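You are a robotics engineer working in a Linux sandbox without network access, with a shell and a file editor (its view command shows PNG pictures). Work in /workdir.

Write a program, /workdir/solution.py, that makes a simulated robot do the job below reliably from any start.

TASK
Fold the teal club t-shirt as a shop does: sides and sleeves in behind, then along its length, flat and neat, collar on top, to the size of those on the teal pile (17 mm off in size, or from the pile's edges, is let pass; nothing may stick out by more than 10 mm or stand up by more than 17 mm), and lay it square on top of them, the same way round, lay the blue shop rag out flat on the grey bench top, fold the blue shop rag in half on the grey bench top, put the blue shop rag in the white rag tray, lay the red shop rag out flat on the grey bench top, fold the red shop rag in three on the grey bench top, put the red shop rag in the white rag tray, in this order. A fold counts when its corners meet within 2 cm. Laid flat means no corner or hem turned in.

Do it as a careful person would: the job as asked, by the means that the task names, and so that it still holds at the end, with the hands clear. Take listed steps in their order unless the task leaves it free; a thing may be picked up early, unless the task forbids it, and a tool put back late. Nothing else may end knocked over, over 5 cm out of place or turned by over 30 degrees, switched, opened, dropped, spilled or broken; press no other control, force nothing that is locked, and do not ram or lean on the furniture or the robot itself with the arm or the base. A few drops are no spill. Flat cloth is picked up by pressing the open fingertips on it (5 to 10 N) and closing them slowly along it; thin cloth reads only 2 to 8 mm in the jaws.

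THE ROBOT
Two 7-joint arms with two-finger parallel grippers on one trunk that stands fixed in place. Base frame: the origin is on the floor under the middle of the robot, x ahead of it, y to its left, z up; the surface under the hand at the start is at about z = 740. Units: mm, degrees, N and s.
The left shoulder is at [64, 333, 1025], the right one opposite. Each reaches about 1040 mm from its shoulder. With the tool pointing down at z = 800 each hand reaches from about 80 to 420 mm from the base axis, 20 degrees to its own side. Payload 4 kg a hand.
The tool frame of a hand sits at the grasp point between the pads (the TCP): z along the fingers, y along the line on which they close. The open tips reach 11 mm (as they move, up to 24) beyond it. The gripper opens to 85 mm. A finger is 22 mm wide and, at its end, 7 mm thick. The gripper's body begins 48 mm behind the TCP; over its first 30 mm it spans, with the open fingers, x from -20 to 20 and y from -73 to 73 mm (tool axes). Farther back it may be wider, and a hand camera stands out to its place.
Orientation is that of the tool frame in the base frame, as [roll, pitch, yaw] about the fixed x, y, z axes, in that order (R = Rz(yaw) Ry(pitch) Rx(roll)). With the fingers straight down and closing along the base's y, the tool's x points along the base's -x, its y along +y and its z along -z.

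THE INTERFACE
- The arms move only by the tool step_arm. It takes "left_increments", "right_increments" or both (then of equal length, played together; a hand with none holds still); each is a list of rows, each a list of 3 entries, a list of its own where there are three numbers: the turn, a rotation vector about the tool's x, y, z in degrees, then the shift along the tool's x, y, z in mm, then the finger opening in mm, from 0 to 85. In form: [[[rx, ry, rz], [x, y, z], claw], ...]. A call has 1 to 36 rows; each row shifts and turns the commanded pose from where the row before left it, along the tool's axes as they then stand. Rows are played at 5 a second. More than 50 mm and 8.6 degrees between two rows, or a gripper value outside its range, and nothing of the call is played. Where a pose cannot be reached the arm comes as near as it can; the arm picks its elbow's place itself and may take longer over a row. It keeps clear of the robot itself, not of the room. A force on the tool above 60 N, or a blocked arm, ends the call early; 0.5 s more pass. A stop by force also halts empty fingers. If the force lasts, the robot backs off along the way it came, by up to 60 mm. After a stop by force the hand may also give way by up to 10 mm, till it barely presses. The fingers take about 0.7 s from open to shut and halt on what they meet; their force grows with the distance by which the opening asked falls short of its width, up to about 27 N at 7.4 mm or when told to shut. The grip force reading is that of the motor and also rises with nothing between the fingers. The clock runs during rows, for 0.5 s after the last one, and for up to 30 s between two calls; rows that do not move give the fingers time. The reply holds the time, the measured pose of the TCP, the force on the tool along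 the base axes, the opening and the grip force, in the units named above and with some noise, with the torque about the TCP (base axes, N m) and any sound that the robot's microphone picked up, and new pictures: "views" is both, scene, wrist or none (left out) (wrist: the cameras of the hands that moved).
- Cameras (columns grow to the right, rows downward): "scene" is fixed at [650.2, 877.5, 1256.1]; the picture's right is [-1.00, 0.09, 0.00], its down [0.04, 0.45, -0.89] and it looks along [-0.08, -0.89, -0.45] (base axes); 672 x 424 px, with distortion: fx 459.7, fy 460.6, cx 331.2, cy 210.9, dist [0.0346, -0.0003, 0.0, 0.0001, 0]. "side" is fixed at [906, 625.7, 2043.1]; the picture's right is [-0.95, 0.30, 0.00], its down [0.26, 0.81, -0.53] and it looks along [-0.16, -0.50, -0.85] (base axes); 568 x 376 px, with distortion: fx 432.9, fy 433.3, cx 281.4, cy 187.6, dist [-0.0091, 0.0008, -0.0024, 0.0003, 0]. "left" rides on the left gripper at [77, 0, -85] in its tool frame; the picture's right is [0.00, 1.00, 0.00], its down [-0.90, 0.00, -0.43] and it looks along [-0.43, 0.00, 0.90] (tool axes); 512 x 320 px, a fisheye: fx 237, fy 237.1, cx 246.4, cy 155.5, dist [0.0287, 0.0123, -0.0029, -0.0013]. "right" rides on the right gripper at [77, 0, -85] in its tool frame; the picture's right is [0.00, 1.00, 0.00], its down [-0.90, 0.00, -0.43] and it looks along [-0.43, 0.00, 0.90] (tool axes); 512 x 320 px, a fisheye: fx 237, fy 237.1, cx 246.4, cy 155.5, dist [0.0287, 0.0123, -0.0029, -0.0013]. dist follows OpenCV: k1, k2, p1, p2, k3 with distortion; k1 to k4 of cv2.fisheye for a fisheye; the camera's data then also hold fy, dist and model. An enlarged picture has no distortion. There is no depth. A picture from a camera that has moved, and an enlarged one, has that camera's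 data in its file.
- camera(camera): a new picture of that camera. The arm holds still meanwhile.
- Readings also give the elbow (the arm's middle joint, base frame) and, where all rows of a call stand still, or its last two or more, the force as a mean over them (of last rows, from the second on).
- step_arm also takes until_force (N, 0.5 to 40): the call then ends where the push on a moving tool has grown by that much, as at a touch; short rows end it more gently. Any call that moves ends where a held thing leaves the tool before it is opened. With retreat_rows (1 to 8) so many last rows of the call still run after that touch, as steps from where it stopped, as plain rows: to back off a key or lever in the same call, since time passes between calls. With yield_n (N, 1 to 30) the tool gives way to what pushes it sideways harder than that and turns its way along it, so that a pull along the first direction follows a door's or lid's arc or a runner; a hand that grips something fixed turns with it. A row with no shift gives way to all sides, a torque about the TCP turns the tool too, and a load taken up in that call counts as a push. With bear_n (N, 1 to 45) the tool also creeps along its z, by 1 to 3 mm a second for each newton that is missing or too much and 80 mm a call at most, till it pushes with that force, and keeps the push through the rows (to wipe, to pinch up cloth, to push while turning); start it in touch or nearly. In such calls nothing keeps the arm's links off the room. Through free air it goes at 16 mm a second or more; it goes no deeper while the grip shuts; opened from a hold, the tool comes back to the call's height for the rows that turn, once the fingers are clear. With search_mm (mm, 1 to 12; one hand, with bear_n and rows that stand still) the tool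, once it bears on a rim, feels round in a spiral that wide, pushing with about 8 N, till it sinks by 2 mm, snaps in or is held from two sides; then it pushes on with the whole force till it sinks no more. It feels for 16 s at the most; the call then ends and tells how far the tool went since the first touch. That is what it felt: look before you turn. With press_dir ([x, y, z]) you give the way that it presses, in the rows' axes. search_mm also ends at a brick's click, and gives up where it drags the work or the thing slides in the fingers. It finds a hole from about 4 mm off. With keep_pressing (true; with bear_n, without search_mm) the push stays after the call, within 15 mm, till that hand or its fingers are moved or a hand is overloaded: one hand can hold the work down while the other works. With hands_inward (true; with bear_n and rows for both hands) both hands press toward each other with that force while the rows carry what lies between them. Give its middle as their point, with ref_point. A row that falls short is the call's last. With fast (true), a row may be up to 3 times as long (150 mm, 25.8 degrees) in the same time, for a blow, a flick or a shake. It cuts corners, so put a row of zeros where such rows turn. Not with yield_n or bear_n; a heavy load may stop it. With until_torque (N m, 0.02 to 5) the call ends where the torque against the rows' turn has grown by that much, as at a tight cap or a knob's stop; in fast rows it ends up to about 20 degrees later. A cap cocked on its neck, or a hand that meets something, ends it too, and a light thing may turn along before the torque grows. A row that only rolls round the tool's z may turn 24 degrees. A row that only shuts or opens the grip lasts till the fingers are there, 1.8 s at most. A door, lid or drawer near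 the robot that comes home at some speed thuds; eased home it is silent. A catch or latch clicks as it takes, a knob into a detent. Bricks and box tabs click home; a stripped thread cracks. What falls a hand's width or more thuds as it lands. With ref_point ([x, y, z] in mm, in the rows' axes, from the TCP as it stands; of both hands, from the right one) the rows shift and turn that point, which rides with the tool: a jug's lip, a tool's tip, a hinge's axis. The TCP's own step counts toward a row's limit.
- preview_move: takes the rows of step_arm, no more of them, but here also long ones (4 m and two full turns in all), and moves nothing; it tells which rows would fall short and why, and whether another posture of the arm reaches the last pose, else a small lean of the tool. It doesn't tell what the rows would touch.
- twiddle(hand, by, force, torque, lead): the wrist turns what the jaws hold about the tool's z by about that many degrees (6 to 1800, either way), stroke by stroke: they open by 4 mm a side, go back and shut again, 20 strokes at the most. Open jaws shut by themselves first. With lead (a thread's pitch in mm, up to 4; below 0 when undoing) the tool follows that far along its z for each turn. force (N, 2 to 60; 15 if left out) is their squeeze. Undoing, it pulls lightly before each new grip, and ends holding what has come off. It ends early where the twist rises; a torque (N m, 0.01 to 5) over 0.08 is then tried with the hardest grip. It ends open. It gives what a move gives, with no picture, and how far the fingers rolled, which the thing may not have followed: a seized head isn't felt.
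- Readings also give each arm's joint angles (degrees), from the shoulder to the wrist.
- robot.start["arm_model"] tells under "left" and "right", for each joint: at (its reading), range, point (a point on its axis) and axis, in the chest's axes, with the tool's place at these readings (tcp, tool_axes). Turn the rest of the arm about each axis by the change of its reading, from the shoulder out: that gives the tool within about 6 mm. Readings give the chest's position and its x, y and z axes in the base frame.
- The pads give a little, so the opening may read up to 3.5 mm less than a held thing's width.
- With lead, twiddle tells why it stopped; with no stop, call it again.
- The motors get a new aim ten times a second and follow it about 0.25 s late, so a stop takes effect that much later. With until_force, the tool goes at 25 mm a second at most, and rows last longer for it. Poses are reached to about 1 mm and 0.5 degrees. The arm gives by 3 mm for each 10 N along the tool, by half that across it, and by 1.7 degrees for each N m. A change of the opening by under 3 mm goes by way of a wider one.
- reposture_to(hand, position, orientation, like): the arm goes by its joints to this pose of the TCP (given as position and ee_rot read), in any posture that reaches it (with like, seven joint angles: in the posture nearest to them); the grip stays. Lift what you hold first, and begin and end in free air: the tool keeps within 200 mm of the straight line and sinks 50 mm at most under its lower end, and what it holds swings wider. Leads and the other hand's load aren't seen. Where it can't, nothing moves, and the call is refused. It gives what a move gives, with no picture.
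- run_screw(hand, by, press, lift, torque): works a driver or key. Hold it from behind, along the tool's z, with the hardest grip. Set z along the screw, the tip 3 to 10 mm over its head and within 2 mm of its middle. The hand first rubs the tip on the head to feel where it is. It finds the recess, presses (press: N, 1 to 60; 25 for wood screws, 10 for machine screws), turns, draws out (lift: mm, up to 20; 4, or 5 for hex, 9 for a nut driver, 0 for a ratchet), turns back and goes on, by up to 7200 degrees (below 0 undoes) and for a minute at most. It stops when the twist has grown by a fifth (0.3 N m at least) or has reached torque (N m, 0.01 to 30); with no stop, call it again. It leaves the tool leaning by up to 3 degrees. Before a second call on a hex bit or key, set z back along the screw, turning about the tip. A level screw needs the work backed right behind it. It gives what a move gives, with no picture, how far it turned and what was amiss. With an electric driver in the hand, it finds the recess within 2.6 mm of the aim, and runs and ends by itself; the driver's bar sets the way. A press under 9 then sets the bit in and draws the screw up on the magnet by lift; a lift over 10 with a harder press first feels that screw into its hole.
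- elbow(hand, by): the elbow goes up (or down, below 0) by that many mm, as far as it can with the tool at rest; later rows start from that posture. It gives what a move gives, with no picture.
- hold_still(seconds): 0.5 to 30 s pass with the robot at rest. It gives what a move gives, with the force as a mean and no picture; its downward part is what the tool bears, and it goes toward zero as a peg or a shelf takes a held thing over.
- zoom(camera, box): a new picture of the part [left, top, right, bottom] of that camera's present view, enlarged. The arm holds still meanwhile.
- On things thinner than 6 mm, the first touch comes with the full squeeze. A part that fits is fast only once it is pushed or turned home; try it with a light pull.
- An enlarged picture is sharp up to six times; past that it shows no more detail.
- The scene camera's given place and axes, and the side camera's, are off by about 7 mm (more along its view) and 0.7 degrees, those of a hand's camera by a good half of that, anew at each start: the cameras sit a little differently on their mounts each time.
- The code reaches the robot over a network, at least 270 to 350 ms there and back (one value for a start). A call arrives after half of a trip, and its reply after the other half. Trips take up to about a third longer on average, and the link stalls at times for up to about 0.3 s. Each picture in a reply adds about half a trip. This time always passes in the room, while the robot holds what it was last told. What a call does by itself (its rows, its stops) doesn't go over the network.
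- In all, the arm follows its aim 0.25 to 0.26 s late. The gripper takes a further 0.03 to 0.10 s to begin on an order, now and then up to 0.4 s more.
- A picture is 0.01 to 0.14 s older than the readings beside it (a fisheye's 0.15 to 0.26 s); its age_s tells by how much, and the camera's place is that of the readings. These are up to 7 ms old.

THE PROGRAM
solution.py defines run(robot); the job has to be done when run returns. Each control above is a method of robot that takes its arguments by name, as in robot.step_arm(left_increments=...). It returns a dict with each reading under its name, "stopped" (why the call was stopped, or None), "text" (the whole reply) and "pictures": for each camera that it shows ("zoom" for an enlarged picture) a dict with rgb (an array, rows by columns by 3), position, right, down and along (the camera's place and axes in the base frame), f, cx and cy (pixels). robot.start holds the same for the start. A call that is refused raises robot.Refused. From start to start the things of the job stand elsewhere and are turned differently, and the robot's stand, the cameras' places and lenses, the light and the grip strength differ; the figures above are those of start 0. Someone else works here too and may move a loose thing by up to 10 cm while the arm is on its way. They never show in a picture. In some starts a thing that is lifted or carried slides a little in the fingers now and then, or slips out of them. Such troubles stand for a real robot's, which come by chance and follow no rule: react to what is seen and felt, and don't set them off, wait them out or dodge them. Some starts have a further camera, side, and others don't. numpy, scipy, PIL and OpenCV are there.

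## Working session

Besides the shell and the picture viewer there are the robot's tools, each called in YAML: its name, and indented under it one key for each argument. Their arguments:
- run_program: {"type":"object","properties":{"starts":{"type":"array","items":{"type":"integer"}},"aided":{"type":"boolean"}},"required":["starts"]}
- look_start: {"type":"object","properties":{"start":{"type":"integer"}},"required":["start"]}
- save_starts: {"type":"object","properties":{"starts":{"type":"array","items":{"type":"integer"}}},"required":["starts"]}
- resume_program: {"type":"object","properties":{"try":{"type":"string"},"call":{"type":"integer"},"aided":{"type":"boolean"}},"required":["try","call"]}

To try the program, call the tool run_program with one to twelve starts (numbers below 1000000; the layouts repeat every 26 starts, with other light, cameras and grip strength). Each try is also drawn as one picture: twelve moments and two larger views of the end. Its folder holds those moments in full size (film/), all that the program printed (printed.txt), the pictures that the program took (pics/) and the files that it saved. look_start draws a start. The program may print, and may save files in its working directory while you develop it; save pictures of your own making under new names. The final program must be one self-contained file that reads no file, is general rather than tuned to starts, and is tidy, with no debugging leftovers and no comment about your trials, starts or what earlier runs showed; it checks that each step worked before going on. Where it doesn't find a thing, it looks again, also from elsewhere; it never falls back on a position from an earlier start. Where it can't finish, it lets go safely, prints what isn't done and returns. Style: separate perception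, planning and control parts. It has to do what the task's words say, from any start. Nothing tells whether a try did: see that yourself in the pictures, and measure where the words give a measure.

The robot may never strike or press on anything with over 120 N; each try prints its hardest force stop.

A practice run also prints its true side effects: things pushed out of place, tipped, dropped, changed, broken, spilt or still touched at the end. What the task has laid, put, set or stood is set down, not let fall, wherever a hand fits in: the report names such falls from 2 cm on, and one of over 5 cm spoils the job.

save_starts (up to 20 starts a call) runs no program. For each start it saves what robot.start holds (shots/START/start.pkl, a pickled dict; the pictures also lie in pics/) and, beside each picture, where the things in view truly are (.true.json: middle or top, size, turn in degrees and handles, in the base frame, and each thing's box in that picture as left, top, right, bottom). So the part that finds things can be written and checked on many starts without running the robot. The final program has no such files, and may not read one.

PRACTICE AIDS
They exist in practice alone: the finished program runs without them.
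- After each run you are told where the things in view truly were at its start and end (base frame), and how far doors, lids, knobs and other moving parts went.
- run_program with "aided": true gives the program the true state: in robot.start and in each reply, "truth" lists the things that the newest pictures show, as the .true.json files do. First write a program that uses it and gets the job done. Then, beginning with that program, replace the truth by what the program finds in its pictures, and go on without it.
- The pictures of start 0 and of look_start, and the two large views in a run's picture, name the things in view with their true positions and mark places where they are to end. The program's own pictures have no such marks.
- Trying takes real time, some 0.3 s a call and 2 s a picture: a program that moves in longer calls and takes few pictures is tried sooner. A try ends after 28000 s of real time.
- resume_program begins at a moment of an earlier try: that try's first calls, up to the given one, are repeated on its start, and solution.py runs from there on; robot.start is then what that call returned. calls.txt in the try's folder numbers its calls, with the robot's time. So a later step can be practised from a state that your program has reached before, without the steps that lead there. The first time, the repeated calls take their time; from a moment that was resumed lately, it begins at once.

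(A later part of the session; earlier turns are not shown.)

```bash
cd /workdir; cat src/j_moves.py src/k_job.py src/l_rags.py src/z_dev.py; cat exp/e17.py exp/rg.py
```

```text
# ======================================================================================
# The job
# ======================================================================================

def outline_points(polygon, step=40.0):
    """Points along a polygon's sides."""
    return np.concatenate([np.linspace(a, b, 1 + int(length(b - a) / step), endpoint=False)
                           for a, b in zip(polygon, np.roll(polygon, -1, 0))])


def cover_points(polygon):
    """Points along a polygon's sides, and a few within."""
    rim = outline_points(polygon)
    return np.concatenate([rim, (rim[::3] + rim.mean(0)) / 2])


def within_reach(place):
    return np.clip(place, (270, -420), (790, 560))


class Worker:
    """The moves that the job is made of. Each returns the outline in which the cloth should then lie."""

    def __init__(self, robot):
        self.room = Room()
        self.body = Body(robot, self.room)
        self.eyes = Eyes(self.body)
        self.fingers = Fingers(self.body)

    def holds(self, grips, stops):
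        return plan_holds(self.body.arms, self.room, grips, stops)

    def move(self, name, choices):
        """Makes the first of these moves (grips, stops, the way that the edge then faces, a result) that the arms allow."""
        for grips, stops, outward, result in choices:
            holds = self.holds(grips, stops)
            if holds:
                hook('plan', name, grips, holds, stops)
                self.fingers.pinch(holds, stops)
                self.fingers.carry(holds, stops, first=True)
                self.fingers.let_go(holds, stops[-1], [outward] * len(holds))
                return result
        raise NoWay(f"the hands cannot {name}")

    def draw_out(self, cloth, shape, grips, hang, home, bearings):
        """Lifts a cloth by the first of these grips that a hand can take, and lays it down drawn out long."""
        footprint = cover_points(np.array([(0, 30), (0, -30), (-hang / 2, -110), (-hang, -80), (-hang, 80), (-hang / 2, 110)]))

        def bother(places, bearing):
            return 0.3 * np.linalg.norm(places - direction(bearing) * hang / 2 - home, axis=1)

        def choices():
            placings = list(itertools.islice(self.room.placings(cloth, footprint, bearings, bother), 4))
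            for grip, (end, bearing) in itertools.product(grips, placings):
                above = within_reach(end - direction(bearing) * (hang + V['drag1']))
                turn = wrap(bearing - heading(grip.outward)) * grip.pleat
                stops = hang_stops([grip], shape.centre, hang + grip.floor - BENCH, above[None], turn)
                stops += lay_stops(end[None], bearing, length(end - above), BENCH, turn)
                yield [grip], stops, direction(bearing), (end + rotated(footprint, bearing), end)

        return self.move(f"draw the {CLOTHS[cloth]} out", choices())

    def lay_out(self, cloth, shape, grips, footprint, home, lead=None, wanted=None, usable=None, span=None):
        """Lifts a cloth by two grips, draws it taut and lays it down with the grips ahead.

        The footprint is the cloth as it should lie behind the grips. lead is the way that the
        cloth must go, as it lies now, for the right face to come up; wanted is the best bearing,
        and usable(end, bearing) tells whether the work can go on from there.
        """
        hang, middle = -footprint[:, 0].min(), (footprint.min(0) + footprint.max(0)) / 2
        line, span = unit(grips[0].held - grips[1].held), span or length(grips[0].held - grips[1].held)
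        footprint = cover_points(footprint)

        def turn_for(bearing):
            if lead is None:
                return wrap(bearing - heading(left_of(line)), 180)
            return wrap(bearing - heading(left_of(line) * np.sign(left_of(line) @ lead)))

        def bother(places, bearing):
            behind = places - direction(bearing) * (hang + 20)
            askew = abs(wrap(bearing, 180)) * 0.8 if wanted is None else abs(wrap(bearing - wanted)) * 1.5
            return (0.3 * np.linalg.norm(places + rotated(middle, bearing) - home, axis=1) + askew
                    + 0.6 * np.linalg.norm(behind - within_reach(behind), axis=1)
                    + 0.6 * np.linalg.norm(places - np.clip(places, (300, -300), (680, 330)), axis=1)
                    + 4 * max(abs(turn_for(bearing)) - 100, 0))

        can_lift = self.holds(grips, [Stop([grip.held for grip in grips], BENCH + 100)])
        for end, bearing in itertools.islice(self.room.placings(cloth, footprint, range(0, 360, 15), bother), 10 if can_lift else 0):
            turn, way = turn_for(bearing), direction(bearing)
            above = within_reach(end - way * (hang + V['drag2']))
            apart = np.outer((0.5, -0.5), rotated(line, turn))
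            first = min(span - 8, length(grips[0].held - grips[1].held) + 30)
            rising = hang_stops(grips, shape.centre, hang, above + apart * first, turn)

            def laying(width):
                start = Stop(above + apart * width, rising[-1].heights, turn)
                return [start] + lay_stops(end + apart * width, bearing, length(end - above), BENCH, turn)

            holds = self.holds(grips, rising + laying(span))
            if holds and (usable is None or usable(end, bearing)):
                hook('plan', 'lay_out', grips, holds, rising + laying(span))
                self.fingers.pinch(holds, rising + laying(span))
                self.fingers.carry(holds, rising, first=True)
                width = self.fingers.stretch(holds, span + 70) - V['slack']
                hook('span', span, width)
                stops = laying(width)
                self.fingers.carry(holds, stops)
                self.fingers.let_go(holds, stops[-1], [unit(way + side) for side in apart])
                return end + rotated(footprint, bearing)
        raise NoWay(f"the hands cannot lay the {CLOTHS[cloth]} out")


def farthest_tips(shape, place, count=4):
    """The outline's tips that lie farthest from a place, well apart from each other."""
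    tips = []
    for point in shape.rim[np.argsort(-np.linalg.norm(shape.rim - place, axis=1))]:
        if len(tips) < count and all(length(point - tip) > 70 for tip in tips):
            tips.append(point)
    return tips


def two_ends(shape):
    first = farthest_tips(shape, shape.centre, 1)[0]
    second = farthest_tips(shape, first, 1)[0]
    return farthest_tips(shape, second, 1)[0], second


def tip_grip(shape, tip):
    return Grip.across(tip, shape.outward(tip), 40, 32, play=45)


def is_free(shape, lie, point):
    """Whether a point of the pattern's outline shows where it should, clear of the other layer."""
    return lie.clearance(point) > 12 and abs(shape.inside(lie.at(point))) < 28


def showing_hems(shape, lie):
    """The ends of the rag's hems that run whole along its outline; the clearest first."""
    found = []
    for a, b in zip(RAG, np.roll(RAG, 1, 0)):
        points = np.linspace(a, b, 12)
        folded = np.array([lie.over(point) for point in points[1:-1]])
        off = np.abs(shape.inside([lie.at(point) for point in points]))
        if folded.all() == folded.any() and np.median(off) < 14 and off.max() < 45:
            ends = [shape.tip(lie.at(point), lie.way(point, point), 40) for point in (a, b)]
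            covered = sum(lie.clearance(point) < 15 for point in (a, b))
            found.append((2 * off.mean() + 15 * covered + 40 * sum(shape.bluntness(end) > 1.35 for end in ends)
                          + 0.15 * abs(wrap(heading(ends[0] - ends[1]) - 90, 180)), ends))
    return [ends for _, ends in sorted(found, key=lambda entry: entry[0])]


def hem_grips(shape, first, second):
    """Pleats at both ends of a hem, and the way that the hem faces."""
    line = unit(second - first)
    out = left_of(line) * np.sign(left_of(line) @ (first - shape.centre))
    grips = []
    for end, toward in ((first, line), (second, -line)):
        if V['hem'] == 'along' and shape.bluntness(end) > 0.75:
            grips.append(Grip.along(shape.edge(end + toward * V['c'], out, 20), out, toward))
        else:
            outward = shape.outward(end, 45)
            grips.append(Grip.behind(end, outward, play=15, slide=V['tw'] / 2 * abs(left_of(outward) @ toward) * toward))
    return grips, out


def rag_corners(shape, lie):
    return np.array([shape.tip(lie.at(point), lie.way(point, point), 40) for point in RAG])


def lies_flat(shape, lie):
    """Whether the rag shows at its full size, with four sharp corners."""
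    corners = rag_corners(shape, lie)
    sides = np.linalg.norm(corners - np.roll(corners, 1, 0), axis=1)
    hook('flaws', corners.round().tolist(), sides, [round(shape.bluntness(corner), 2) for corner in corners])
    return (lie.score > 0.94 and shape.area > 0.94 * RAG_SIDE ** 2 and sides.min() > RAG_SIDE - 20
            and max(shape.bluntness(corner) for corner in corners) < 1.35)


class RagWork:
    """Lays a rag flat, folds it and puts it in the tray."""

    HOME = np.array([530.0, 20.0])

    def __init__(self, worker, cloth, layers):
        self.worker, self.eyes, self.room = worker, worker.eyes, worker.room
        self.cloth, self.layers, self.name = cloth, layers, CLOTHS[cloth]

    def flatten(self):
        expected, held = None, []
        for _ in range(V['moves']):
            shape = self.eyes.look(self.cloth, expected)
            flat, creased = shape.fit(RAG)
            lie = creased if creased.score > flat.score + 0.03 else flat
            hook('fit', shape, lie, flat, creased)
            if lies_flat(shape, flat):
                return shape
            try:
                expected, place = self.open(shape, lie, held)
                held = [] if place is None else held + [place]
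            except Slip as trouble:
                hook('trouble', trouble)
                self.worker.fingers.put_down()
                expected, held = None, []
        raise Trouble(f"the {self.name} does not come to lie flat")

    def open(self, shape, lie, held):
        """One move toward having the rag flat; held are the places at which it was last let go by one hand."""
        worker = self.worker
        for ends in showing_hems(shape, lie)[:2] if lie.score > 0.86 and shape.area > 33000 else []:
            grips, out = hem_grips(shape, *ends)
            with contextlib.suppress(NoWay):
                return worker.lay_out(self.cloth, shape, grips, RAG - (RAG_SIDE / 2 - 20, 0), self.HOME, out), None
        ends = two_ends(shape)
        if length(ends[0] - ends[1]) > V['diag'] and (held or shape.area > 40000):
            line = unit(ends[0] - ends[1])
            grips = [Grip.behind(end, unit(shape.outward(end, 45) + way), pleat=False) for end, way in zip(ends, (line, -line))]
            with contextlib.suppress(NoWay):
                return worker.lay_out(self.cloth, shape, grips, np.array([(15.0, 190), (15, -190), (-185, 0)]), self.HOME), None
        tips = farthest_tips(shape, held[-1] if held else shape.centre)
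        return worker.draw_out(self.cloth, shape, [Grip.behind(tip, shape.outward(tip, 45)) for tip in tips], 370,
                               self.HOME, (90, 270, 75, 105, 255, 285, 60, 120, 240, 300))

    def ways_to_fold(self, shape):
        space = self.room.space(self.cloth)
        for hint in V['hints']:
            box = shape.box(hint)
            sides = left_of(box.axis), -left_of(box.axis)
            along = box.size[0] * (0.5 - 1 / self.layers)
            spots = [shape.edge(box.at(along, 0) + side * box.size[1] / 2, side, 25) - V['rin'] * side for side in sides]
            if self.layers == 2:
                grips = [Grip.ridge(spot, box.axis, 0) for spot in spots]
                stops = halving_stops(grips, -box.axis, RAG_SIDE / 2 - grips[0].spare)
            else:
                grips = [Grip.ridge(spot, box.axis, V['zslide']) for spot in spots]
                run = box.size[0] * 2 / 3 - V['zb'] - (1 - V['zslide']) * grips[0].spare
                stops = fold_stops(grips, [spot - run * box.axis for spot in spots], BENCH + V['zf'])
            if space(stops[-1].places - 30 * box.axis).min() > 5:
                yield grips, stops, -box.axis, -box.axis

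    def fold(self, shape):
        """Folds the flat rag; gives its shape and its box, whose axis points to the fold that was held."""
        way = self.worker.move(f"fold the {self.name}", self.ways_to_fold(shape))
        shape = self.eyes.look(self.cloth, z=BENCH + 5)
        box = shape.box(way)
        hook('box', box)
        return shape, box

    def ways_to_tray(self, shape, box):
        tray = self.eyes.tray()
        if self.layers == 3 and V['zside'] < 0:
            box = Box(box.centre, -box.axis, box.size)
        flip = V['flip']
        grips = [Grip.across(shape.edge(box.at(box.size[0] / 2, across), box.axis, 25), box.axis, V['cw'], V['cd'], pleat=V['cpleat'], play=15)
                 for across in (V['cs'], -V['cs'])]
        ways = sorted((left_of(tray.axis), -left_of(tray.axis)), key=lambda way: (way @ box.axis) * (1 if flip else -1))
        for way in ways:
            goal = Box(tray.centre - V['back'] * way, way, box.size)
            yield grips, transfer_stops(grips, box, goal, flip, BENCH + (4 if self.layers == 2 else 10)), way, goal

    def put_away(self, shape, box):
        goal = self.worker.move(f"put the {self.name} in the tray", self.ways_to_tray(shape, box))
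        shape = self.eyes.look(self.cloth, goal.outline(), z=BENCH + (8 if self.layers == 2 else 15))
        hook('box', shape.box(goal.axis))


import pickle,traceback,os
np.set_printoptions(precision=1,suppress=True,linewidth=170)
V=dict(n=6,press=7,upress=7,more=1.1,inset=9,pw=40,tw=42,tin=30,c=32,hem='along',lean=0,flean=30,tlean=25,early=1,low=3,tlow=4,wipe=20,rise=1,wrel=20,taut=1.5,slack=14,drag1=140,drag2=70,drag3=8,U=165,snap=False,film=False,
 arc=((0.15, 0.42, 0), (0.5, 0.8, 0), (0.78, 0.66, 0.5), (0.94, 0.33, 1), (1.0, 0.0, 1)),moves=7,diag=325,flaw=8,hints=((1,0),(-1,0),(0,1),(0,-1)),rin=13,rw=42,rlean=30,rdrag=25,rlow=4,zb=12,zf=4,zslide=1,zside=1,flip=True,cw=44,cd=34,cs=80,cpleat=False,back=6,
 cuff=136,bulge=3,sfloor=2,hw=72,L=225,hbulge=6,hfloor=8,W=185)
NAMES=dict(teal='teal club t-shirt',blue='blue shop rag',red='red shop rag')
LOG=open('log.txt','w');D=dict(n=0,k=0)
def log(*a): print(*a,file=LOG,flush=True)
class Spy:
    def __init__(s,r): s.r=r;s.start=r.start;s.Refused=r.Refused;s.n=0;s.t=0;s.truth={}
    def __getattr__(s,name):
        def f(**k):
            t=time.time();rep=getattr(s.r,name)(**k);s.n+=1;s.t=rep.get('t') or s.t
            for th in rep.get('truth') or []: s.truth[th['name']+('_top' if 'top' in th else '')]=th
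            hs=[h for h in HANDS if h+'_increments' in k or k.get('hand')==h]
            odd=[l[:150] for l in rep['text'].split('\n') if ':' not in l[:24] and 'allow a turn' not in l and name not in('camera','zoom')]
            log('  #%d'%s.n,name,len(k.get(hs[0]+'_increments',[])) if hs else k.get('camera'),{a:b for a,b in k.items() if a in('bear_n','until_force','fast')} or '','t',rep.get('t') or '',*['%s %s F%s w%s g%s'%(h[0],np.round(rep[h+'_position']).astype(int),np.array(rep[h+'_force']),rep[h+'_width'],rep[h+'_gripper_force']) for h in hs if h+'_position' in rep],*odd)
            return rep
        return f
def shown(s):
    c=s.colours;g=c[...,0]-(c[...,1]+c[...,2])/3+4.9
    return np.ascontiguousarray((np.clip(np.exp(np.stack([g+c[...,2],g,g+c[...,1]],-1))-3,0,255)*(s.merit>0)[...,None]).astype(np.uint8))
DG=Grid((200,-450),(900,650),1.25)
def poly(P,col=(0,255,255),closed=True): cv2.polylines(D['im'],[(DG.index(np.array(P))[:,::-1]*8).astype(np.int32)],closed,col,1,cv2.LINE_AA,3)
def text(t,row=0): cv2.putText(D['im'],t,(8,60+26*row),0,0.8,(255,255,255),2)
def save(): cv2.imwrite('o%02d.jpg'%D['n'],D['im'],[cv2.IMWRITE_JPEG_QUALITY,92])
def SCENE(J):
    if 'scene' not in D: D['scene']=J.body.robot.camera(camera='scene')['pictures']['scene']
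    return D['scene']
def survey(J,key=None):
    f='/workdir/out/survey_%s.pkl'%key
    if key and os.path.exists(f):
        d=pickle.load(open(f,'rb'));E=J.eyes;E.mounts,E.colours=d['m'],d['c'];E.sample=E.view('left',d['p']);R=J.room;R.left,R.right=d['lr'];R.pile,R.tray=Box(*d['pile']),Box(*d['tray']);return
    J.eyes.survey();R=J.room
    if key: pickle.dump(dict(m=J.eyes.mounts,c=J.eyes.colours,p=J.body.picture('left'),lr=(R.left,R.right),pile=(R.pile.centre,R.pile.axis,R.pile.size),tray=(R.tray.centre,R.tray.axis,R.tray.size)),open(f,'wb'))
def hook(kind,*a):
    J=D['J'];R=D['R']
    if kind=='look':
        cloth,shape,views=a;D['n']+=1;D['im']=shown(Sight(DG,shape.sight.z,views));t=R.truth.get(NAMES[cloth])
        log('LOOK',D['n'],cloth,'t',R.t,'area %.0f'%shape.area,'views',len(views),*([t['own_corners'],t.get('neck'),'open',t['lies_open'],'top',t['top_z']] if t else []))
        if t: text('top %d open %.2f'%(t['top_z']-740,t['lies_open']),1)
        for b in (J.room.pile,J.room.tray): poly(b.outline(),(200,200,200))
        s=shape.sight;pickle.dump(dict(cloth=cloth,corner=s.grid.corner,z=s.z,colours=cv2.imencode('.jpg',shown(s),[cv2.IMWRITE_JPEG_QUALITY,96])[1],mask=np.packbits(shape.mask),shape=s.grid.shape,truth=t),open('s%02d.pkl'%D['n'],'wb'))
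        save()
    elif kind=='fit':
        shape,lie,flat,creased=a;log('FIT flat %.3f creased %.3f'%(flat.score,creased.score),shape.printed)
        text('%.2f %.2f'%(flat.score,creased.score))
        if lie.score>0.8:
            P=lie.spread(lie.pattern);poly(P)
            if lie.creased: poly(lie.mirror(P),(255,0,255))
        save()
    elif kind=='box':
        log('BOX',a[0].centre,'%.1f'%heading(a[0].axis),a[0].size,*a[1:]);poly(a[0].outline());text('%d x %d'%tuple(a[0].size));save()
    elif kind=='plan':
        name,grips,holds,stops=a
        log('PLAN',name,'#%d'%R.n,*['%s %s %s -> %s %s'%(h.hand[0],h.grip.edge.round(),h.pinch[3:].round(),stops[-1].places[h.index].round(),h.pose(stops[-1])[3:].round()) for h in holds]);text(name,2)
        P=np.array([(*h.grip.edge,740) for h in holds]+[(*stops[-1].places[h.index],740) for h in holds]);D['focus']=np.vstack([P+(50,0,0),P-(50,0,0),P+(0,0,140)])
        for h in holds:
            t=h.pinch[:3]+tool_axes(h.pinch)@fingertips(h.grip.opening);c=direction(h.pinch[3]+90);col=(0,255,0) if h.hand=='left' else (0,120,255)
            for sg in(1,-1): poly(Box(t[:2]+sg*c*(h.grip.opening/2+3.5),c,(7,22)).outline(),col)
            poly([s.places[h.index] for s in stops[-3:]],col,False)
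        save()
    elif kind in('hover','pinched','laid','released','film'):
        if V['film'] and kind!='hover':
            P=D['focus'];c=SCENE(J);q=(P-c['position'])@np.array([c['right'],c['down'],c['along']]).T;px=q[:,:2]/q[:,2:]*c['f']+(c['cx'],c['cy'])
            lo,hi=np.clip(px.min(0),0,(600,380)),np.clip(px.max(0),30,(671,423));im=J.body.robot.zoom(camera='scene',box=[int(v) for v in(*lo,*hi)])['pictures']['zoom']['rgb'][...,::-1]
            im=cv2.resize(im,(480,int(480*im.shape[0]/im.shape[1])),interpolation=cv2.INTER_AREA);cv2.putText(im,'%d %s'%(D['n'],kind),(2,30),0,0.5,(0,255,255));D['f']=D.get('f',0)+1;cv2.imwrite('f%02d.jpg'%D['f'],im)
        if V['snap'] and kind!='hover':
            h=a[0][0].hand;p=J.body.picture(h);D['k']+=1;im=p['rgb'][90:290,146:346,::-1].copy();cv2.putText(im,'%d %s'%(D['n'],kind),(2,12),0,0.4,(0,255,255));cv2.imwrite('w%02d.jpg'%D['k'],im)
    else: log(kind.upper(),*a)
def closeup(place,label,half=45,z=BENCH+3):
    J=D['J'];hand='left' if place[1]>0 else 'right';arm=J.body.arms[hand];yaw=J.body.pose(hand)[3]
    pose=arm.posed((*place,z+75),yaw);pose[:2]-=(tool_axes(pose)@(45,0,0))[:2]
    if length(J.body.pose(hand)[:3]-pose[:3])<130: J.body.go({hand:[pose]},openings={hand:85})
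    else: J.body.travel({hand:pose},{hand:85})
    g=Grid.around([place],half,half/150);v=J.eyes.closer(hand,J.eyes.sample.from_pose(J.body.pose(hand)),Box(place,(1,0),(2*half,2*half)).outline(),z)
    im=np.clip(v.top(g,z)[0][...,::-1]*1.3,0,255).astype(np.uint8).copy();cv2.putText(im,label,(2,30),0,0.5,(0,255,255));D['k']+=1;cv2.imwrite('w%02d.jpg'%D['k'],im)
def run(robot):
    D['start']=STARTS.get(tuple(int(v) for v in robot.start['pictures'].get('scene',{'position':[0,0]})['position'][:2]))
    D['R']=Spy(robot);log('KEYS',list(robot.start),os.getcwd(),time.time())
    if 'arm_model' not in robot.start or 'left_position' not in robot.start:
        r=robot.hold_still(seconds=0.5);D['R'].start={'chest position':[0.1,-0.1,1024.8],**robot.start,**r,'arm_model':MODEL};D['t0']=r['t']
    D['J']=Worker(D['R'])
    try: main(D['J'],D['start'])
    except Exception: log(traceback.format_exc());print(traceback.format_exc()[-200:])
def main(J,start):
    J.eyes.survey()
    sh=J.eyes.look('teal')
    J.draw_out('teal',sh,[tip_grip(sh,t) for t in farthest_tips(sh,sh.centre)],400,np.array([900.,30.]),(90,270));J.room.cloths['teal']=J.eyes.look('teal',np.array([[750,-200],[950,200],[750,200.]]))
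    FL=[dict(hem='along',c=28,inset=12),dict(hem='behind'),dict(hem='behind',tin=24,tw=38)]
    CB=[dict(),dict(cw=52,cd=42,wipe=30,wrel=30),dict(flip=False,cpleat=True,tlean=0)]
    Z=[dict(zb=12),dict(zb=24)]
    k=[0,1,2,3,5,7,8,9,11,14,15,19].index(start) if start is not None else 0
    c,n=(('blue',2),('red',3))[k%2];k//=2
    W=RagWork(J,c,n);V.update(FL[k%3]);V.update(Z[k%2]);log('VAR',c,FL[k%3],Z[k%2],CB[k//2],'side',1-2*(k%2))
    try:
        try: shape=W.flatten()
        except Trouble as e:
            log('TROUBLE',e);J.fingers.put_down();shape=J.eyes.look(c)
            if shape.area<64000: return
        shape,box=W.fold(shape);V.update(CB[k//2],zside=1-2*(k%2));W.put_away(shape,box)
    except Trouble as e: log('TROUBLE',e);J.fingers.put_down()

def see(J,c,exp=None,hint=(1,0),z=BENCH+3):
    shape=J.eyes.look(c,exp,z);box=shape.box(hint);hook('box',box);return shape,box
def ridge(shape,box,at,slide):
    n=left_of(box.axis)
    return [Grip(shape.edge(box.at(at,s*box.size[1]/2),s*n,25)-s*n*V['rin'],box.axis,box.axis,V['rw'],V['rw']/2,10,-slide*box.axis*V['rw']/2) for s in(1,-1)]
def half(J,shape,box):
    G=ridge(shape,box,0,0);held=np.array([g.held for g in G]);hang=136-V['rw']/2;a=box.axis;ln=np.tile(-V['rlean']*a,(2,1))
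    st=[Stop(held,BENCH+hang*0.6,pace=25),Stop(held,BENCH+hang+20,pace=25),Stop(held+a*(0.3*hang),BENCH+hang*0.92,pace=15),Stop(held+a*(0.8*hang+V['rdrag']*0.7),BENCH+hang*0.35,pace=15,lean=ln),Stop(held+a*(hang+V['rdrag']),BENCH+V['rlow'],pace=15,lean=ln)]
    H=J.holds(G,st);hook('plan','half',G,H,st);J.move(H,st,[a,a])
def zed(J,shape,box):
    G=ridge(shape,box,box.size[0]/6,1)
    J.fold(G,[g.spot-box.axis*(box.size[0]*2/3-V['zb']) for g in G],BENCH+V['zf'])
def carry(J,shape,box,kind):
    tray=J.room.tray;n=left_of(box.axis);E=[(shape.edge(box.at(box.size[0]/2,s*V['cs']),box.axis,25),s) for s in(1,-1)]
    G=[Grip.along(e,box.axis,-s*n) if kind=='along' else Grip.across(e,box.axis) for e,s in E];flip=kind!='along'
    way=left_of(tray.axis);way=way*np.sign(way@box.axis)*(-1 if flip else 1);goal=Box(tray.centre,way,box.size)
    st=transfer_stops(G,box,goal,flip,BENCH+4);H=J.holds(G,st);hook('plan','transfer',G,H,st);J.fingers.pinch(H,st);J.fingers.carry(H,st,first=True)
    if flip: J.fingers.let_go(H,[way,way])
    else: J.fingers.spread(H,st[-1])
    return goal
V.update(rin=11,rw=40,rlean=30,rdrag=25,rlow=4,zb=8,zf=4,cs=108,wipe=20,flean=30)
```

```bash
cd /workdir; cat old/src018/k_job.py; cat exp/e9.py; cat tools/mock.py tools/m.sh tools/sum.sh
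```

```text
def farthest_tips(shape, place, count=4):
    """The outline's tips that lie farthest from a place, well apart from each other."""
    tips = []
    for point in shape.rim[np.argsort(-np.linalg.norm(shape.rim - place, axis=1))]:
        if len(tips) < count and all(length(point - tip) > 70 for tip in tips):
            tips.append(point)
    return tips


def two_ends(shape):
    first = farthest_tips(shape, shape.centre, 1)[0]
    second = farthest_tips(shape, first, 1)[0]
    return farthest_tips(shape, second, 1)[0], second


def hem_pairs(shape, last_held):
    """Square corners, each with the end of a long straight side that leads away from it; the likeliest hems first."""
    pairs = []
    for corner, angle in shape.corners(112):
        ends = [shape.side_end(corner, sense) for sense in (1, -1)]
        spans = [length(end - corner) for end in ends]
        square = abs(abs(wrap(heading(ends[0] - corner) - heading(ends[1] - corner))) - 90)
        far = 0 if last_held is None else length(corner - last_held)
        for end, span in zip(ends, spans):
            if 135 < span < RAG_SIDE + 15 and square < 22:
                pairs.append((2 * square + abs(angle - 90) - 0.3 * min(span, 220) - 0.3 * min(*spans, 120) - 0.5 * far, corner, end))
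    return [pair[1:] for pair in sorted(pairs, key=lambda pair: pair[0])]


def corner_grip(shape, lie, corner, outward, **options):
    way = lie.way(corner, outward)
    return Grip(shape.tip(lie.at(corner), way, 35), way, **options)


def edge_grip(shape, lie, point, outward, **options):
    way = lie.way(point, outward)
    return Grip(shape.edge(lie.at(point), way, 35), way, **options)


def is_free(shape, lie, point):
    """Whether a point of the pattern's outline shows where it should, clear of the other layer."""
    return lie.clearance(point) > 12 and abs(shape.inside(lie.at(point))) < 28


def shoulder(across):
    half = np.array(SHIRT_HALF[3:6], float)
    return np.array([np.interp(abs(across), half[:, 1], half[:, 0]), across])


class Job(Worker):
    HOME = np.array([520.0, 20.0])

    def open_shirt(self, shape, last_held):
        """One move toward having the shirt flat, face down and with its collar to the robot."""
        flat, creased = shape.fit(SHIRT)
        lie = creased if creased.score > flat.score + 0.035 else flat
        hook('fit', shape, lie, flat, creased)
        shoulders = [shoulder(V['U']), shoulder(-V['U'])]
        hems = [np.array([431.0, 157.0]), np.array([431.0, -157.0])]
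        if lie.score > 0.82:
            for pair, ahead in ((shoulders, -1), (hems, 1)):
                if all(is_free(shape, lie, p) for p in pair) and lie.over(pair[0]) == lie.over(pair[1]):
                    face_up = shape.printed == (lie.over(pair[0]) == lie.over((150, 0)))
                    lead = lie.way(pair[0], (ahead, 0)) * (-1 if face_up else 1)
                    if ahead < 0:
                        grips = [edge_grip(shape, lie, p, (-1, 0.45 * np.sign(p[1])), closings=V['closings']) for p in pair]
                    else:
                        grips = [corner_grip(shape, lie, p, (1, np.sign(p[1])), closings=V['closings']) for p in pair]
                    footprint = (SHIRT * (1, 1.08) - (pair[0][0], 0)) * ahead
                    try:
                        return self.lay_out("teal", shape, grips, 2 * pair[0][1] - 10, footprint, self.HOME - (50, -20), lead,
                                            180 * (V['far'] != (ahead < 0))), None
                    except NoWay:
                        continue
        ends = two_ends(shape)
        span = length(ends[0] - ends[1])
        if span > 465 and last_held is not None:
            grips = [Grip(tip, shape.outward(tip), closings=(0, 45, -45, 90), opening=40, depth=32) for tip in ends]
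            footprint = np.array([(0, 265), (0, -265), (-300, -150), (-300, 150)], float)
            return self.lay_out("teal", shape, grips, span - 10, footprint, self.HOME), None
        tips = farthest_tips(shape, shape.centre if last_held is None else last_held)
        return self.draw_out("teal", shape, tips, 520, self.HOME + (60, 0), (90, 270, 75, 105, 255, 285))

    def open_rag(self, cloth, shape, last_held):
        """One move toward having a rag flat."""
        flat, creased = shape.fit(RAG)
        lie = creased if creased.score > flat.score + 0.03 else flat
        hook('fit', shape, lie, flat, creased)
        footprint = RAG - (RAG_SIDE / 2, 0)
        home = self.HOME - (50, 0)
        choices = []
        if lie.score > 0.88 and shape.area > 48000:
            pairs = [pair for pair in zip(RAG, np.roll(RAG, 1, 0)) if all(is_free(shape, lie, p) for p in pair)]
            pairs.sort(key=lambda pair: 0.4 * abs(wrap(heading(lie.at(pair[0]) - lie.at(pair[1])) - 90, 180))
                       + 5 * max(abs(shape.inside(lie.at(p))) for p in pair))
            choices += [[corner_grip(shape, lie, p, p, closings=V['closings']) for p in pair] for pair in pairs]
        if last_held is not None or shape.area > 45000:
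            choices += [[Grip(place, shape.outward(place), closings=(0, 45, -45), opening=40, depth=32) for place in pair]
                        for pair in hem_pairs(shape, last_held)]
        for grips in choices[:3]:
            try:
                span = length(grips[0].edge - grips[1].edge) - 25
                return self.lay_out(cloth, shape, grips, span, footprint, home), None
            except NoWay:
                continue
        tips = farthest_tips(shape, shape.centre if last_held is None else last_held)
        return self.draw_out(cloth, shape, tips, 385, self.HOME + (20, 0), (90, 270, 75, 105, 255, 285, 60, 120, 240, 300))

    def fold_rag(self, shape, box, share, floor):
        """Folds the edge that a box's axis points to back by a share of the box's length."""
        half, grips, goals = box.size / 2, [], []
        for across in (half[1] - V['corner'], V['corner'] - half[1]):
            edge = shape.edge(box.at(half[0], across), box.axis, 25)
            far = shape.edge(box.at(-half[0], across), -box.axis, 25)
            grips.append(Grip(edge, box.axis))
            goals.append(edge + share * (far - edge))
        self.fold(grips, goals, floor)

    def into_tray(self, shape, box, floor):
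        tray, choices = self.eyes.tray(), []
        grips = [Grip(shape.edge(box.at(box.size[0] / 2, across), box.axis, 25), box.axis, **V['G'])
                 for across in (V['tw'], -V['tw'])]
        for way in (left_of(tray.axis), -left_of(tray.axis)):
            for flip in (False, True):
                choices.append((grips, box, Box(tray.centre - 5 * way, way, box.size), flip))
        choices.sort(key=lambda c: abs(wrap(heading(c[2].axis) - heading(box.axis) + 180 * c[3])) - 20 * c[2].axis[0] * V['away'])
        return self.transfer(choices, floor)

    def fold_side(self, shape, lie, side, crease, outward):
        """Folds one side of the shirt, with its sleeve, in over the line through crease."""
        grips = [Grip(shape.edge(lie.spread((down, side * across)), outward, 50), outward, closings=(0, 25, -25))
                 for down, across in ((V['cuff'], 231), (415, 157))]
        goals = [grip.edge - 2 * ((grip.edge - crease) @ outward + V['bulge']) * outward for grip in grips]
        self.fold(grips, goals, BENCH + V['sfloor'])

    def fold_hem(self, shape, strip):
        """Folds the hem of the strip, whose axis points to the collar, up toward the collar."""
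        top = strip.local(shape.rim)[:, 0].max()
        grips = [Grip(shape.edge(strip.at(-strip.size[0] / 2, across), -strip.axis, 30), -strip.axis, **V['H'])
                 for across in (V['hw'], -V['hw'])]
        crease = strip.at(top - V['L'], 0)
        goals = [grip.edge + 2 * ((crease - grip.edge) @ strip.axis - V['hbulge']) * strip.axis for grip in grips]
        self.fold(grips, goals, BENCH + V['hfloor'])

    def onto_pile(self, shape, packet):
        pile = self.eyes.pile()
        grips = [Grip(shape.edge(packet.at(packet.size[0] / 2, across), packet.axis, 25), packet.axis, **V['P'])
                 for across in V['pw']]
        return self.transfer([(chosen, packet, Box(pile.centre, -pile.axis, packet.size), True)
                              for chosen in (grips, [Grip(packet.at(packet.size[0] / 2, 0), packet.axis, **V['P'])])], PILE_TOP + 2)

    def clear_pile(self):
        """Takes any rag that lies on the pile or against it out of the way."""
        for cloth in ("blue", "red"):
            for _ in range(3):
                shape = self.room.cloths.get(cloth)
                if shape and self.room.pile.distance(shape.rim).min() > 45:
                    break
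                shape = self.eyes.look(cloth)
                tips = [tip for tip in farthest_tips(shape, self.room.pile.centre) if self.room.pile.distance(tip) > 45]
                expected, _ = self.draw_out(cloth, shape, tips, 330, np.array([800.0, self.room.left - 200]), range(0, 360, 30))
                self.eyes.look(cloth, expected)

def shirt(J):
    J.clear_pile();exp=held=None
    for i in range(8):
        shape=J.eyes.look('teal',exp)
        lie=shape.fit(SHIRT)[0]
        if lie.score>0.95 and not shape.printed and abs(wrap(lie.angle-180*V['far']))<50: hook('fit',shape,lie,lie,lie);break
        try: exp,held=J.open_shirt(shape,held)
        except Trouble as e: log('TROUBLE',e);J.fingers.put_down();exp=held=None
    V['snap']=True
    out=lie.way((200,0),(0,1));J.fold_side(shape,lie,1,lie.at((200,V['W']/2)),out)
    shape=J.eyes.look('teal');old=lie;lie=shape.refit(SHIRT,[*old.origin,old.angle,heading(out),92]);hook('fit',shape,lie,old,lie)
    if lie.score<0.93 or abs(wrap(lie.angle-old.angle))>15: log('OLD');lie=old
    E=np.array([shape.edge(old.at((d,92)),out,30) for d in np.linspace(70,400,12)]);ax=unit(E[-4:].mean(0)-E[:4].mean(0));o2=-left_of(ax)*np.sign(left_of(ax)@out)
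    log('CREASE',(E-old.origin)@out)
    J.fold_side(shape,lie,-1,E.mean(0)+o2*V['W'],o2)
    shape=J.eyes.look('teal');strip=shape.box(-ax);hook('box',strip)
    J.fold_hem(shape,strip)
    shape=J.eyes.look('teal',z=BENCH+10);packet=shape.box(-strip.axis);hook('box',packet);l=packet.local(shape.rim)[:,0]
    packet=Box(packet.at((packet.size[0]/2+l.min())/2,0),packet.axis,(packet.size[0]/2-l.min(),packet.size[1]))
    goal=J.onto_pile(shape,packet)
    shape=J.eyes.look('teal',goal.outline(),z=PILE_TOP+10,with_pile=True);hook('box',shape.box(J.room.pile.axis),J.room.pile.centre,heading(J.room.pile.axis))
def rag(J,c):
    exp=held=None
    for i in range(8):
        shape=J.eyes.look(c,exp);lie=shape.fit(RAG)[0]
        gaps=[float(shape.inside(lie.at(p))) for p in RAG];log('GAPS',np.array(gaps))
        if lie.score>0.955 and min(gaps)>-14: hook('fit',shape,lie,lie,lie);break
        V['snap']=shape.area>55000
        try: exp,held=J.open_rag(c,shape,held)
        except Trouble as e: log('TROUBLE',e);J.fingers.put_down();exp=held=None
    else: return
    V['snap']=True
    if c=='red':
        box=shape.box((1,0));hook('box',box);J.fold_rag(shape,box,0.655,BENCH+1);shape=J.eyes.look(c)
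    box=shape.box((-1,0));hook('box',box);J.fold_rag(shape,box,1,BENCH+2)
    shape=J.eyes.look(c);box=shape.box(box.axis);hook('box',box)
    goal=J.into_tray(shape,box,BENCH+4)
    shape=J.eyes.look(c,goal.outline(),z=BENCH+8);hook('box',shape.box(goal.axis))
def main(J,start):
    J.eyes.survey()
    SH={0:dict(far=True),1:dict(pw=(62,-62),P=dict(opening=50,depth=40),T=dict(wipe=35,wrel=30)),16:dict(tlean=40,P=dict(opening=50,depth=40),T=dict(wipe=35,wrel=30)),8:dict(far=True,H=dict(opening=44,depth=36),T=dict(wipe=0,wrel=40)),2:dict(far=True,flean=30,tlean=40,tlow=8),5:dict(w=30,depth=26,cuff=150,tlow=10)}
    RG={3:dict(),19:dict(w=40,depth=32,wipe=35),7:dict(wipe=0,wrel=40),9:dict(w=30,depth=26),11:dict(w=30,depth=34),15:dict(lean=30,flean=30,tlean=30)}
    if start in SH: V.update(SH[start]);shirt(J)
    else:
        V.update(RG.get(start,{}));c='red' if start in(3,7,11) else 'blue'
        sh=J.eyes.look('teal')
        J.draw_out('teal',sh,farthest_tips(sh,sh.centre),420,np.array([880.,0.]),(90,270));J.eyes.look('teal',np.array([[700,-200],[900,200],[700,200.]]))
        V['T']=dict(wipe=min(V['wipe'],12));rag(J,c)
"""Kinematic mock with origami cloth: python3 tools/mock.py start (runs solution.py in out/mock_START)"""
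import sys,os,pickle,inspect,time,numpy as np,cv2
from scipy.spatial.transform import Rotation as Ro
S=int(sys.argv[1]);src=open('/workdir/solution.py').read()
os.makedirs(f'/workdir/out/mock_{S}',exist_ok=True);os.chdir(f'/workdir/out/mock_{S}');os.system('rm -f *')
G={};exec(compile(src,'/workdir/solution.py','exec'),G);globals().update({k:v for k,v in G.items() if k not in('S','src','run','os','D')})
T=pickle.load(open('/workdir/out/layouts.pkl','rb'))[S];off=T['grey bench top_top']['top'][1]+10
PILES={0:(369,433,-77),1:(505,532,-82),3:(452,399,-98),5:(407,396,-95),7:(379,468,-62),8:(465,477,-90),9:(390,484,-85),11:(406,486,-119),14:(421,488,-90),15:(498,536,-94),16:(464,480,-77),19:(406,483,-107)}
rng=np.random.default_rng(S);p=PILES.get(S,(rng.uniform(370,500),390+off+rng.uniform(0,45),rng.uniform(-119,-62)))
pile=Box(p[:2],direction(p[2]+90),(217,179));t=T['white rag tray'];tray=Box(t['centre'][:2],direction(t['yaw']),(330,200))
COL=dict(teal=(70,110,113),blue=(72,90,135),red=(180,78,75))
class Cloth:
    def __init__(s,c):
        P=SHIRT if c=='teal' else RAG;g=Grid.around(P,3,1.5);s.m=g.points(g.fill(P));s.c=c;s.z=742
        s.p=np.array(T[NAMES[c]]['centre'][:2])+rotated(s.m-s.m.mean(0),40+S*0)*0.42;s.up=np.ones(len(s.m),bool);s.lay=np.zeros(len(s.m))
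        s.pink=(np.linalg.norm(s.m-(150,0),axis=1)<36)&(c=='teal')
C={c:Cloth(c) for c in COL};TG=Grid((0,-900),(1200,1000),2.)
noise=cv2.GaussianBlur(rng.normal(0,1,TG.shape).astype(np.float32),(0,0),2.5)*25
def layers():
    P=TG.places();im=np.dstack([120+noise]*3);im[(P[...,1]<-630+off)|(P[...,1]>610+off)|(P[...,0]>1020)]=(170,150,140);im[P[...,0]<200]=40
    out=[(740,im,None)];im2=np.zeros_like(im);m2=TG.fill(tray.outline());im2[m2]=(180,168,163);out.append((768,im2,m2))
    im3=np.zeros_like(im);m3=TG.fill(pile.outline());im3[m3]=COL['teal'];im3[np.linalg.norm(P-pile.at(-43,0),axis=-1)<33]=(220,150,168);out.append((780,im3,m3))
    for c in C.values():
        im=np.zeros(TG.shape+(3,),np.float32);m=np.zeros(TG.shape,bool);o=np.argsort(c.lay,kind='stable');i=np.clip(np.round(TG.index(c.p[o])).astype(int),0,np.array(TG.shape)-1)
        im[i[:,0],i[:,1]]=np.where((c.pink&c.up)[o,None],(220,150,168),COL[c.c]);m[i[:,0],i[:,1]]=1
        h=ndimage.binary_closing(m,iterations=2)&~m;im[h]=COL[c.c];out.append((c.z,im,m|h))
    return out
class Robot:
    class Refused(Exception): pass
    def __init__(s):
        s.start=pickle.load(open(f'/workdir/shots/{S}/start.pkl','rb'));s.arm={h:Arm(s.start['arm_model'][h],np.array(s.start['chest position'])) for h in HANDS}
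        s.q={h:np.array(s.start[h+'_joint angles'],float) for h in HANDS};s.w=dict.fromkeys(HANDS,85.);s.t=0;s.held={};s.tex=None
        s.pic=s.start['pictures']['left']
    def fk(s,h): return s.arm[h].forward(s.q[h])[:2]
    def tip(s,h): p,A=s.fk(h);return p+A[:,2]*24
    def reply(s,**k):
        r=dict(t=round(s.t,1),stopped=None,text='',pictures={})
        for h in HANDS:
            p,A=s.fk(h);r.update({h+'_position':p.round(1).tolist(),h+'_ee_rot':Ro.from_matrix(A).as_euler('xyz',True).tolist(),h+'_joint angles':s.q[h].tolist(),h+'_force':[0,0,0],h+'_width':3. if h in s.held else s.w[h],h+'_gripper_force':0})
        r.update(k);return r
    def step_arm(s,left_increments=None,right_increments=None,bear_n=None,until_force=None,**k):
        R={h:r for h,r in zip(HANDS,(left_increments,right_increments)) if r};n=len(next(iter(R.values())));assert n<=36
        cmd={h:list(s.fk(h)) for h in R};s.t+=1.0+(2 if bear_n else 0)
        for i in range(n):
            s.t+=0.2
            for h in R:
                rv,sh,w=R[h][i];assert length(rv)<=8.6*(3 if k.get('fast') else 1) and length(sh)<=50*(3 if k.get('fast') else 1) and 0<=w<=85,(rv,sh,w)
                cmd[h][0]=cmd[h][0]+cmd[h][1]@sh;cmd[h][1]=cmd[h][1]@Ro.from_rotvec(rv,degrees=True).as_matrix()
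                pose=s.arm[h].pose_of(cmd[h][0],Ro.from_matrix(cmd[h][1]).as_euler('xyz',True),s.q[h]);q=s.arm[h].solve(s.q[h],pose,20)
                if q is None: print('SHORT',h,pose);return s.reply()
                s.q[h]=q
                if w<1 and s.w[h]>=1 and bear_n:
                    tp=s.tip(h)[:2];c=min(C.values(),key=lambda c:np.linalg.norm(c.p-tp,axis=1).min());d=np.linalg.norm(c.p-tp,axis=1)
                    if d.min()<12: j=(d-0.01*c.lay).argmin();s.held[h]=dict(c=c,j=j,p0=tp,path=[])
                if h in s.held: s.held[h]['path'].append(s.tip(h))
                s.w[h]=w
            if s.held and all(s.w[h]>5 for h in s.held): s.drop()
            if until_force and len(s.held)==2:
                a,b=s.held.values()
                if length(s.tip('left')-s.tip('right'))>length(a['c'].m[a['j']]-b['c'].m[b['j']])+8: return s.reply(stopped='force')
        return s.reply()
    def drop(s):
        F={f.function:f.frame.f_locals for f in inspect.stack()};H=list(s.held.values());c=H[0]['c'];q=np.array([h['path'][-1][:2] for h in H]);s.held={};s.tex=None
        name=F['move']['name'] if 'move' in F else '';L=F.get('move');gen=L and getattr(L['choices'],'gi_frame',None);Lc=gen.f_locals if gen else {}
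        def over(pt,n):
            d=(c.p-pt)@n;k=d<0;c.p[k]-=2*d[k,None]*n;c.up[k]^=True;c.lay[k]=2*c.lay.max()+1-c.lay[k]
        if name.startswith('fold') and c.c!='teal':
            o=L['outward'];r=np.mean([g.spot for g in L['grips']],0)
            if c.c=='blue': over(r,-o);c.p+=q.mean(0)+20*o-r
            else: over(r,o);over(r+91*o,o)
        elif name.startswith('fold'):
            e=np.mean([g.edge for g in L['grips']],0);g=q.mean(0)+L['outward']*L['grips'][0].spare;over((e+g)/2,unit(g-e))
        elif name.startswith('put'):
            pk=Lc.get('packet') or Lc['box'];fl=Lc.get('flip',True);l=pk.local(c.p)*(1,-1 if fl else 1);c.p=L['result'].centre+rotated(l,heading(L['result'].axis));c.z=790 if c.c=='teal' else 770+len(c.c)*-0.1
            if fl: c.up^=True;c.lay=c.lay.max()-c.lay
        elif 'draw_out' in F:
            c.z=742;a=heading(L['outward']);v=c.m-c.m[H[0]['j']];r=np.linalg.norm(v,axis=1);ph=np.radians(wrap(np.degrees(np.arctan2(v[:,1],v[:,0]))-heading(v.mean(0))))*0.4
            c.p=q[0]+rotated(np.c_[-r*np.cos(ph),-r*np.sin(ph)],a)
        elif 'lay_out' in F and len(H)==2:
            a=direction(F['lay_out']['bearing']);m0,m1=c.m[H[0]['j']],c.m[H[1]['j']];e=unit(m1-m0);E=unit(q[1]-q[0]);u=(c.m-(m0+m1)/2)@e;v=(c.m-m0)@left_of(e)
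            small=min((v>0).mean(),(v<0).mean())<0.1;sg=np.sign(v.mean())*np.ones(len(v)) if small else np.where(v>0,1,-1)
            c.p=q.mean(0)+u[:,None]*E-(v*sg)[:,None]*a;c.up=(left_of(E)@(-a)*sg>0)^(len(sys.argv)>2);c.lay=(sg>0)*1.
        else: c.p=c.p+(q-np.array([h['p0'] for h in H])).mean(0)*0.3
    def reposture_to(s,hand,position,orientation,like): s.q[hand]=np.array(like);s.t+=3;return s.reply()
    def shoot(s,h,pic):
        p,A=s.fk(h);ax=CAMERA_AXES@A.T;pic=dict(pic,position=p+A@CAMERA_ON_TOOL,right=ax[0],down=ax[1],along=ax[2]);H,W=pic['rgb'].shape[:2]
        x,y=np.meshgrid((np.arange(W)-pic['cx'])/pic['f'],(np.arange(H)-pic['cy'])/pic['f']);r=np.hypot(x,y)+1e-9
        if pic.get('model')=='fisheye': th=np.linspace(0,1.4,200);th=np.interp(r,th*np.polyval([*pic['dist'][::-1],1],th**2),th)
        else: th=np.arctan(r)
        ray=np.dstack([x/r*np.sin(th),y/r*np.sin(th),np.cos(th)])@ax;s.tex=s.tex or layers()
        for z,im,m in s.tex:
            i=TG.index(pic['position'][:2]+ray[...,:2]*((z-pic['position'][2])/np.minimum(ray[...,2:],-1e-3)))[...,::-1].astype(np.float32)
            if m is None: out=cv2.remap(im,i,None,1,borderMode=1)
            else: a=cv2.remap(m.astype(np.float32),i,None,1)[...,None];out=out*(1-a)+cv2.remap(im,i,None,1)
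        pic['rgb']=out.clip(0,255).astype(np.uint8);return pic
    def camera(s,camera): s.t+=.5;return dict(text='',stopped=None,pictures={camera:s.shoot(camera,s.pic)})
    def zoom(s,camera,box):
        k=512/max(box[2]-box[0],box[3]-box[1])*0.8;s.t+=.5
        return dict(text='',stopped=None,pictures={'zoom':s.shoot(camera,dict(rgb=np.zeros((512,512,3)),f=237*k,cx=256-k*((box[0]+box[2])/2-246),cy=256-k*((box[1]+box[3])/2-155)))})
t0=time.time();r=Robot();G['run'](r);print('start',S,'sim %.0f s, real %.0f s'%(r.t,time.time()-t0))
#!/bin/bash
cd /workdir
one(){ timeout 400 python3 tools/mock.py $1 $FLIP 2>&1 | tail -1 | tr '\n' ' '; echo "plans $(grep -c PLAN out/mock_$1/log.txt) repo $(grep -c reposture out/mock_$1/log.txt)"; grep -E "TROUBLE|Error|^Trouble|^NoWay${MORE}" out/mock_$1/log.txt | head -${N:-6} | cut -c1-200; }
export -f one; printf '%s\n' "$@" | xargs -P2 -I{} bash -c 'one {} > out/m_{}.txt'; for s in "$@"; do cat out/m_$s.txt; done
#!/bin/bash
r=$1;shift;for s in "$@"; do echo -n "$s: "; grep -v '^  #' /workdir/runs/${r}_start$s/log.txt | awk '/^VAR/{printf "\n   %s\n     ",substr($0,5)} /^LOOK/{printf "%d:%d ",$2,$7/1000} /^PLAN/{printf "%s ",substr($2,1,1)} /^AGAIN/{printf "+ "} /^TROUBLE/{printf "![%s] ",substr($0,9,46)} /^Traceback/{printf "CRASH "}'; echo; done
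```

```bash
cd /workdir; tools/sum.sh 020 0 1 2 3 5 7 8 9 11 14 15 19; cat tools/rows.py; python3 tools/rows.py 020 0.3 3:10 0 2 5 8
```

```text
0: 1:30 d 2:61 
   blue {'hem': 'along', 'c': 28, 'inset': 12} {'zb': 12} {} side 1
     3:22 d 4:26 d ![the fingers are empty] 5:19 d 6:22 d 7:29 l 8:35 l + 9:46 l ![the blue rag does not come to lie flat] 10:36 
1: 1:30 d 2:55 
   red {'hem': 'along', 'c': 28, 'inset': 12} {'zb': 12} {} side 1
     3:17 d 4:37 l 5:35 l 6:64 l 7:34 l 8:47 d 9:31 d ![the red rag does not come to lie flat] 10:41 
2: 1:30 d 2:55 
   blue {'hem': 'behind'} {'zb': 24} {} side -1
     3:22 d 4:36 d 5:43 l + 6:54 l ![the fingers are empty] 7:45 d 8:32 l 9:36 l ![the fingers are empty] ![the blue rag does not come to lie flat] 10:16 
3: 1:30 d 2:59 
   red {'hem': 'behind'} {'zb': 24} {} side -1
     3:16 d 4:30 d 5:36 d 6:34 l + 7:32 d 8:33 l 9:34 l ![the red rag does not come to lie flat] 10:35 
5: 1:30 d 2:65 
   blue {'hem': 'behind', 'tin': 24, 'tw': 38} {'zb': 12} {'cw': 52, 'cd': 42, 'wipe': 30, 'wrel': 30} side 1
     3:22 d 4:32 d + 5:34 d ![the fingers are empty] 6:21 d 7:28 d 8:29 l 9:41 l ![the blue rag does not come to lie flat] 10:72 f 11:35 p 12:32 
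7: 1:30 d 2:59 
   red {'hem': 'behind', 'tin': 24, 'tw': 38} {'zb': 12} {'cw': 52, 'cd': 42, 'wipe': 30, 'wrel': 30} side 1
     3:16 d 4:36 l ![the fingers are empty] 5:18 d + 6:33 l + 7:34 l 8:34 l 9:32 d ![the red rag does not come to lie flat] 10:27 
8: 1:30 d 2:58 
   blue {'hem': 'along', 'c': 28, 'inset': 12} {'zb': 24} {'cw': 52, 'cd': 42, 'wipe': 30, 'wrel': 30} side -1
     3:22 d 4:31 d ![the fingers are empty] 5:20 d 6:31 d 7:42 l 8:33 l 9:56 l ![the blue rag does not come to lie flat] 10:72 f 11:38 p 12:29 
9: 1:30 d 2:60 
   red {'hem': 'along', 'c': 28, 'inset': 12} {'zb': 24} {'cw': 52, 'cd': 42, 'wipe': 30, 'wrel': 30} side -1
     3:17 d 4:40 l ![the fingers are empty] 5:25 d 6:34 l 7:34 l 8:34 l 9:33 l ![the red rag does not come to lie flat] 10:53 
11: 1:30 d 2:59 
   blue {'hem': 'behind'} {'zb': 12} {'flip': False, 'cpleat': True, 'tlean': 0} side 1
     3:22 d 4:21 d 5:28 d 6:29 d 7:22 d 8:28 d 9:36 d ![the blue rag does not come to lie flat] 10:28 
14: 1:30 d 2:57 
   red {'hem': 'behind'} {'zb': 12} {'flip': False, 'cpleat': True, 'tlean': 0} side 1
     3:17 d 4:33 l + 5:33 l 6:32 d 7:35 l 8:60 l 9:61 l ![the red rag does not come to lie flat] 10:68 f 11:31 p 12:26 
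15: 1:30 d 2:63 
   blue {'hem': 'behind', 'tin': 24, 'tw': 38} {'zb': 24} {'flip': False, 'cpleat': True, 'tlean': 0} side -1
     3:21 d 4:28 d + 5:37 l ![the fingers are empty] 6:24 d 7:38 l 8:34 l 9:34 l ![the blue rag does not come to lie flat] 10:34 
19: 1:30 d 2:58 
   red {'hem': 'behind', 'tin': 24, 'tw': 38} {'zb': 24} {'flip': False, 'cpleat': True, 'tlean': 0} side -1
     3:16 d 4:35 l + 5:32 d 6:40 l 7:61 l + 8:54 l + 9:34 d ![the red rag does not come to lie flat] 10:41 
import sys,pickle,cv2,glob,numpy as np
# rows.py run scale first[:last] starts...
run,sc=sys.argv[1],float(sys.argv[2]);a,*b=sys.argv[3].split(':');R=[]
for s in sys.argv[4:]:
    ims=[]
    for f in sorted(glob.glob(f'runs/{run}_start{s}/s*.pkl'))[slice(int(a)-(int(a)>0),int(b[0]) if b else None)]:
        d=pickle.load(open(f,'rb'));im=cv2.imdecode(d['colours'],1)
        im=cv2.resize(im[55:-55,55:-55],None,fx=sc,fy=sc,interpolation=cv2.INTER_AREA if sc<1 else cv2.INTER_CUBIC);im=np.clip(im*1.25,0,255).astype(np.uint8)
        t=d['truth'];cv2.putText(im,s+':'+f.split('/s')[-1][:-4]+(' h%d'%(t['top_z']-740) if t else ''),(2,12),0,0.45,(0,255,255),1);ims.append(im)
    if ims: H=max(i.shape[0] for i in ims);R.append(np.hstack([np.pad(i,((0,H-i.shape[0]),(0,2),(0,0))) for i in ims]))
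W=max(r.shape[1] for r in R)
cv2.imwrite('out/c.png',np.vstack([np.pad(r,((0,2),(0,W-r.shape[1]),(0,0))) for r in R]))
```

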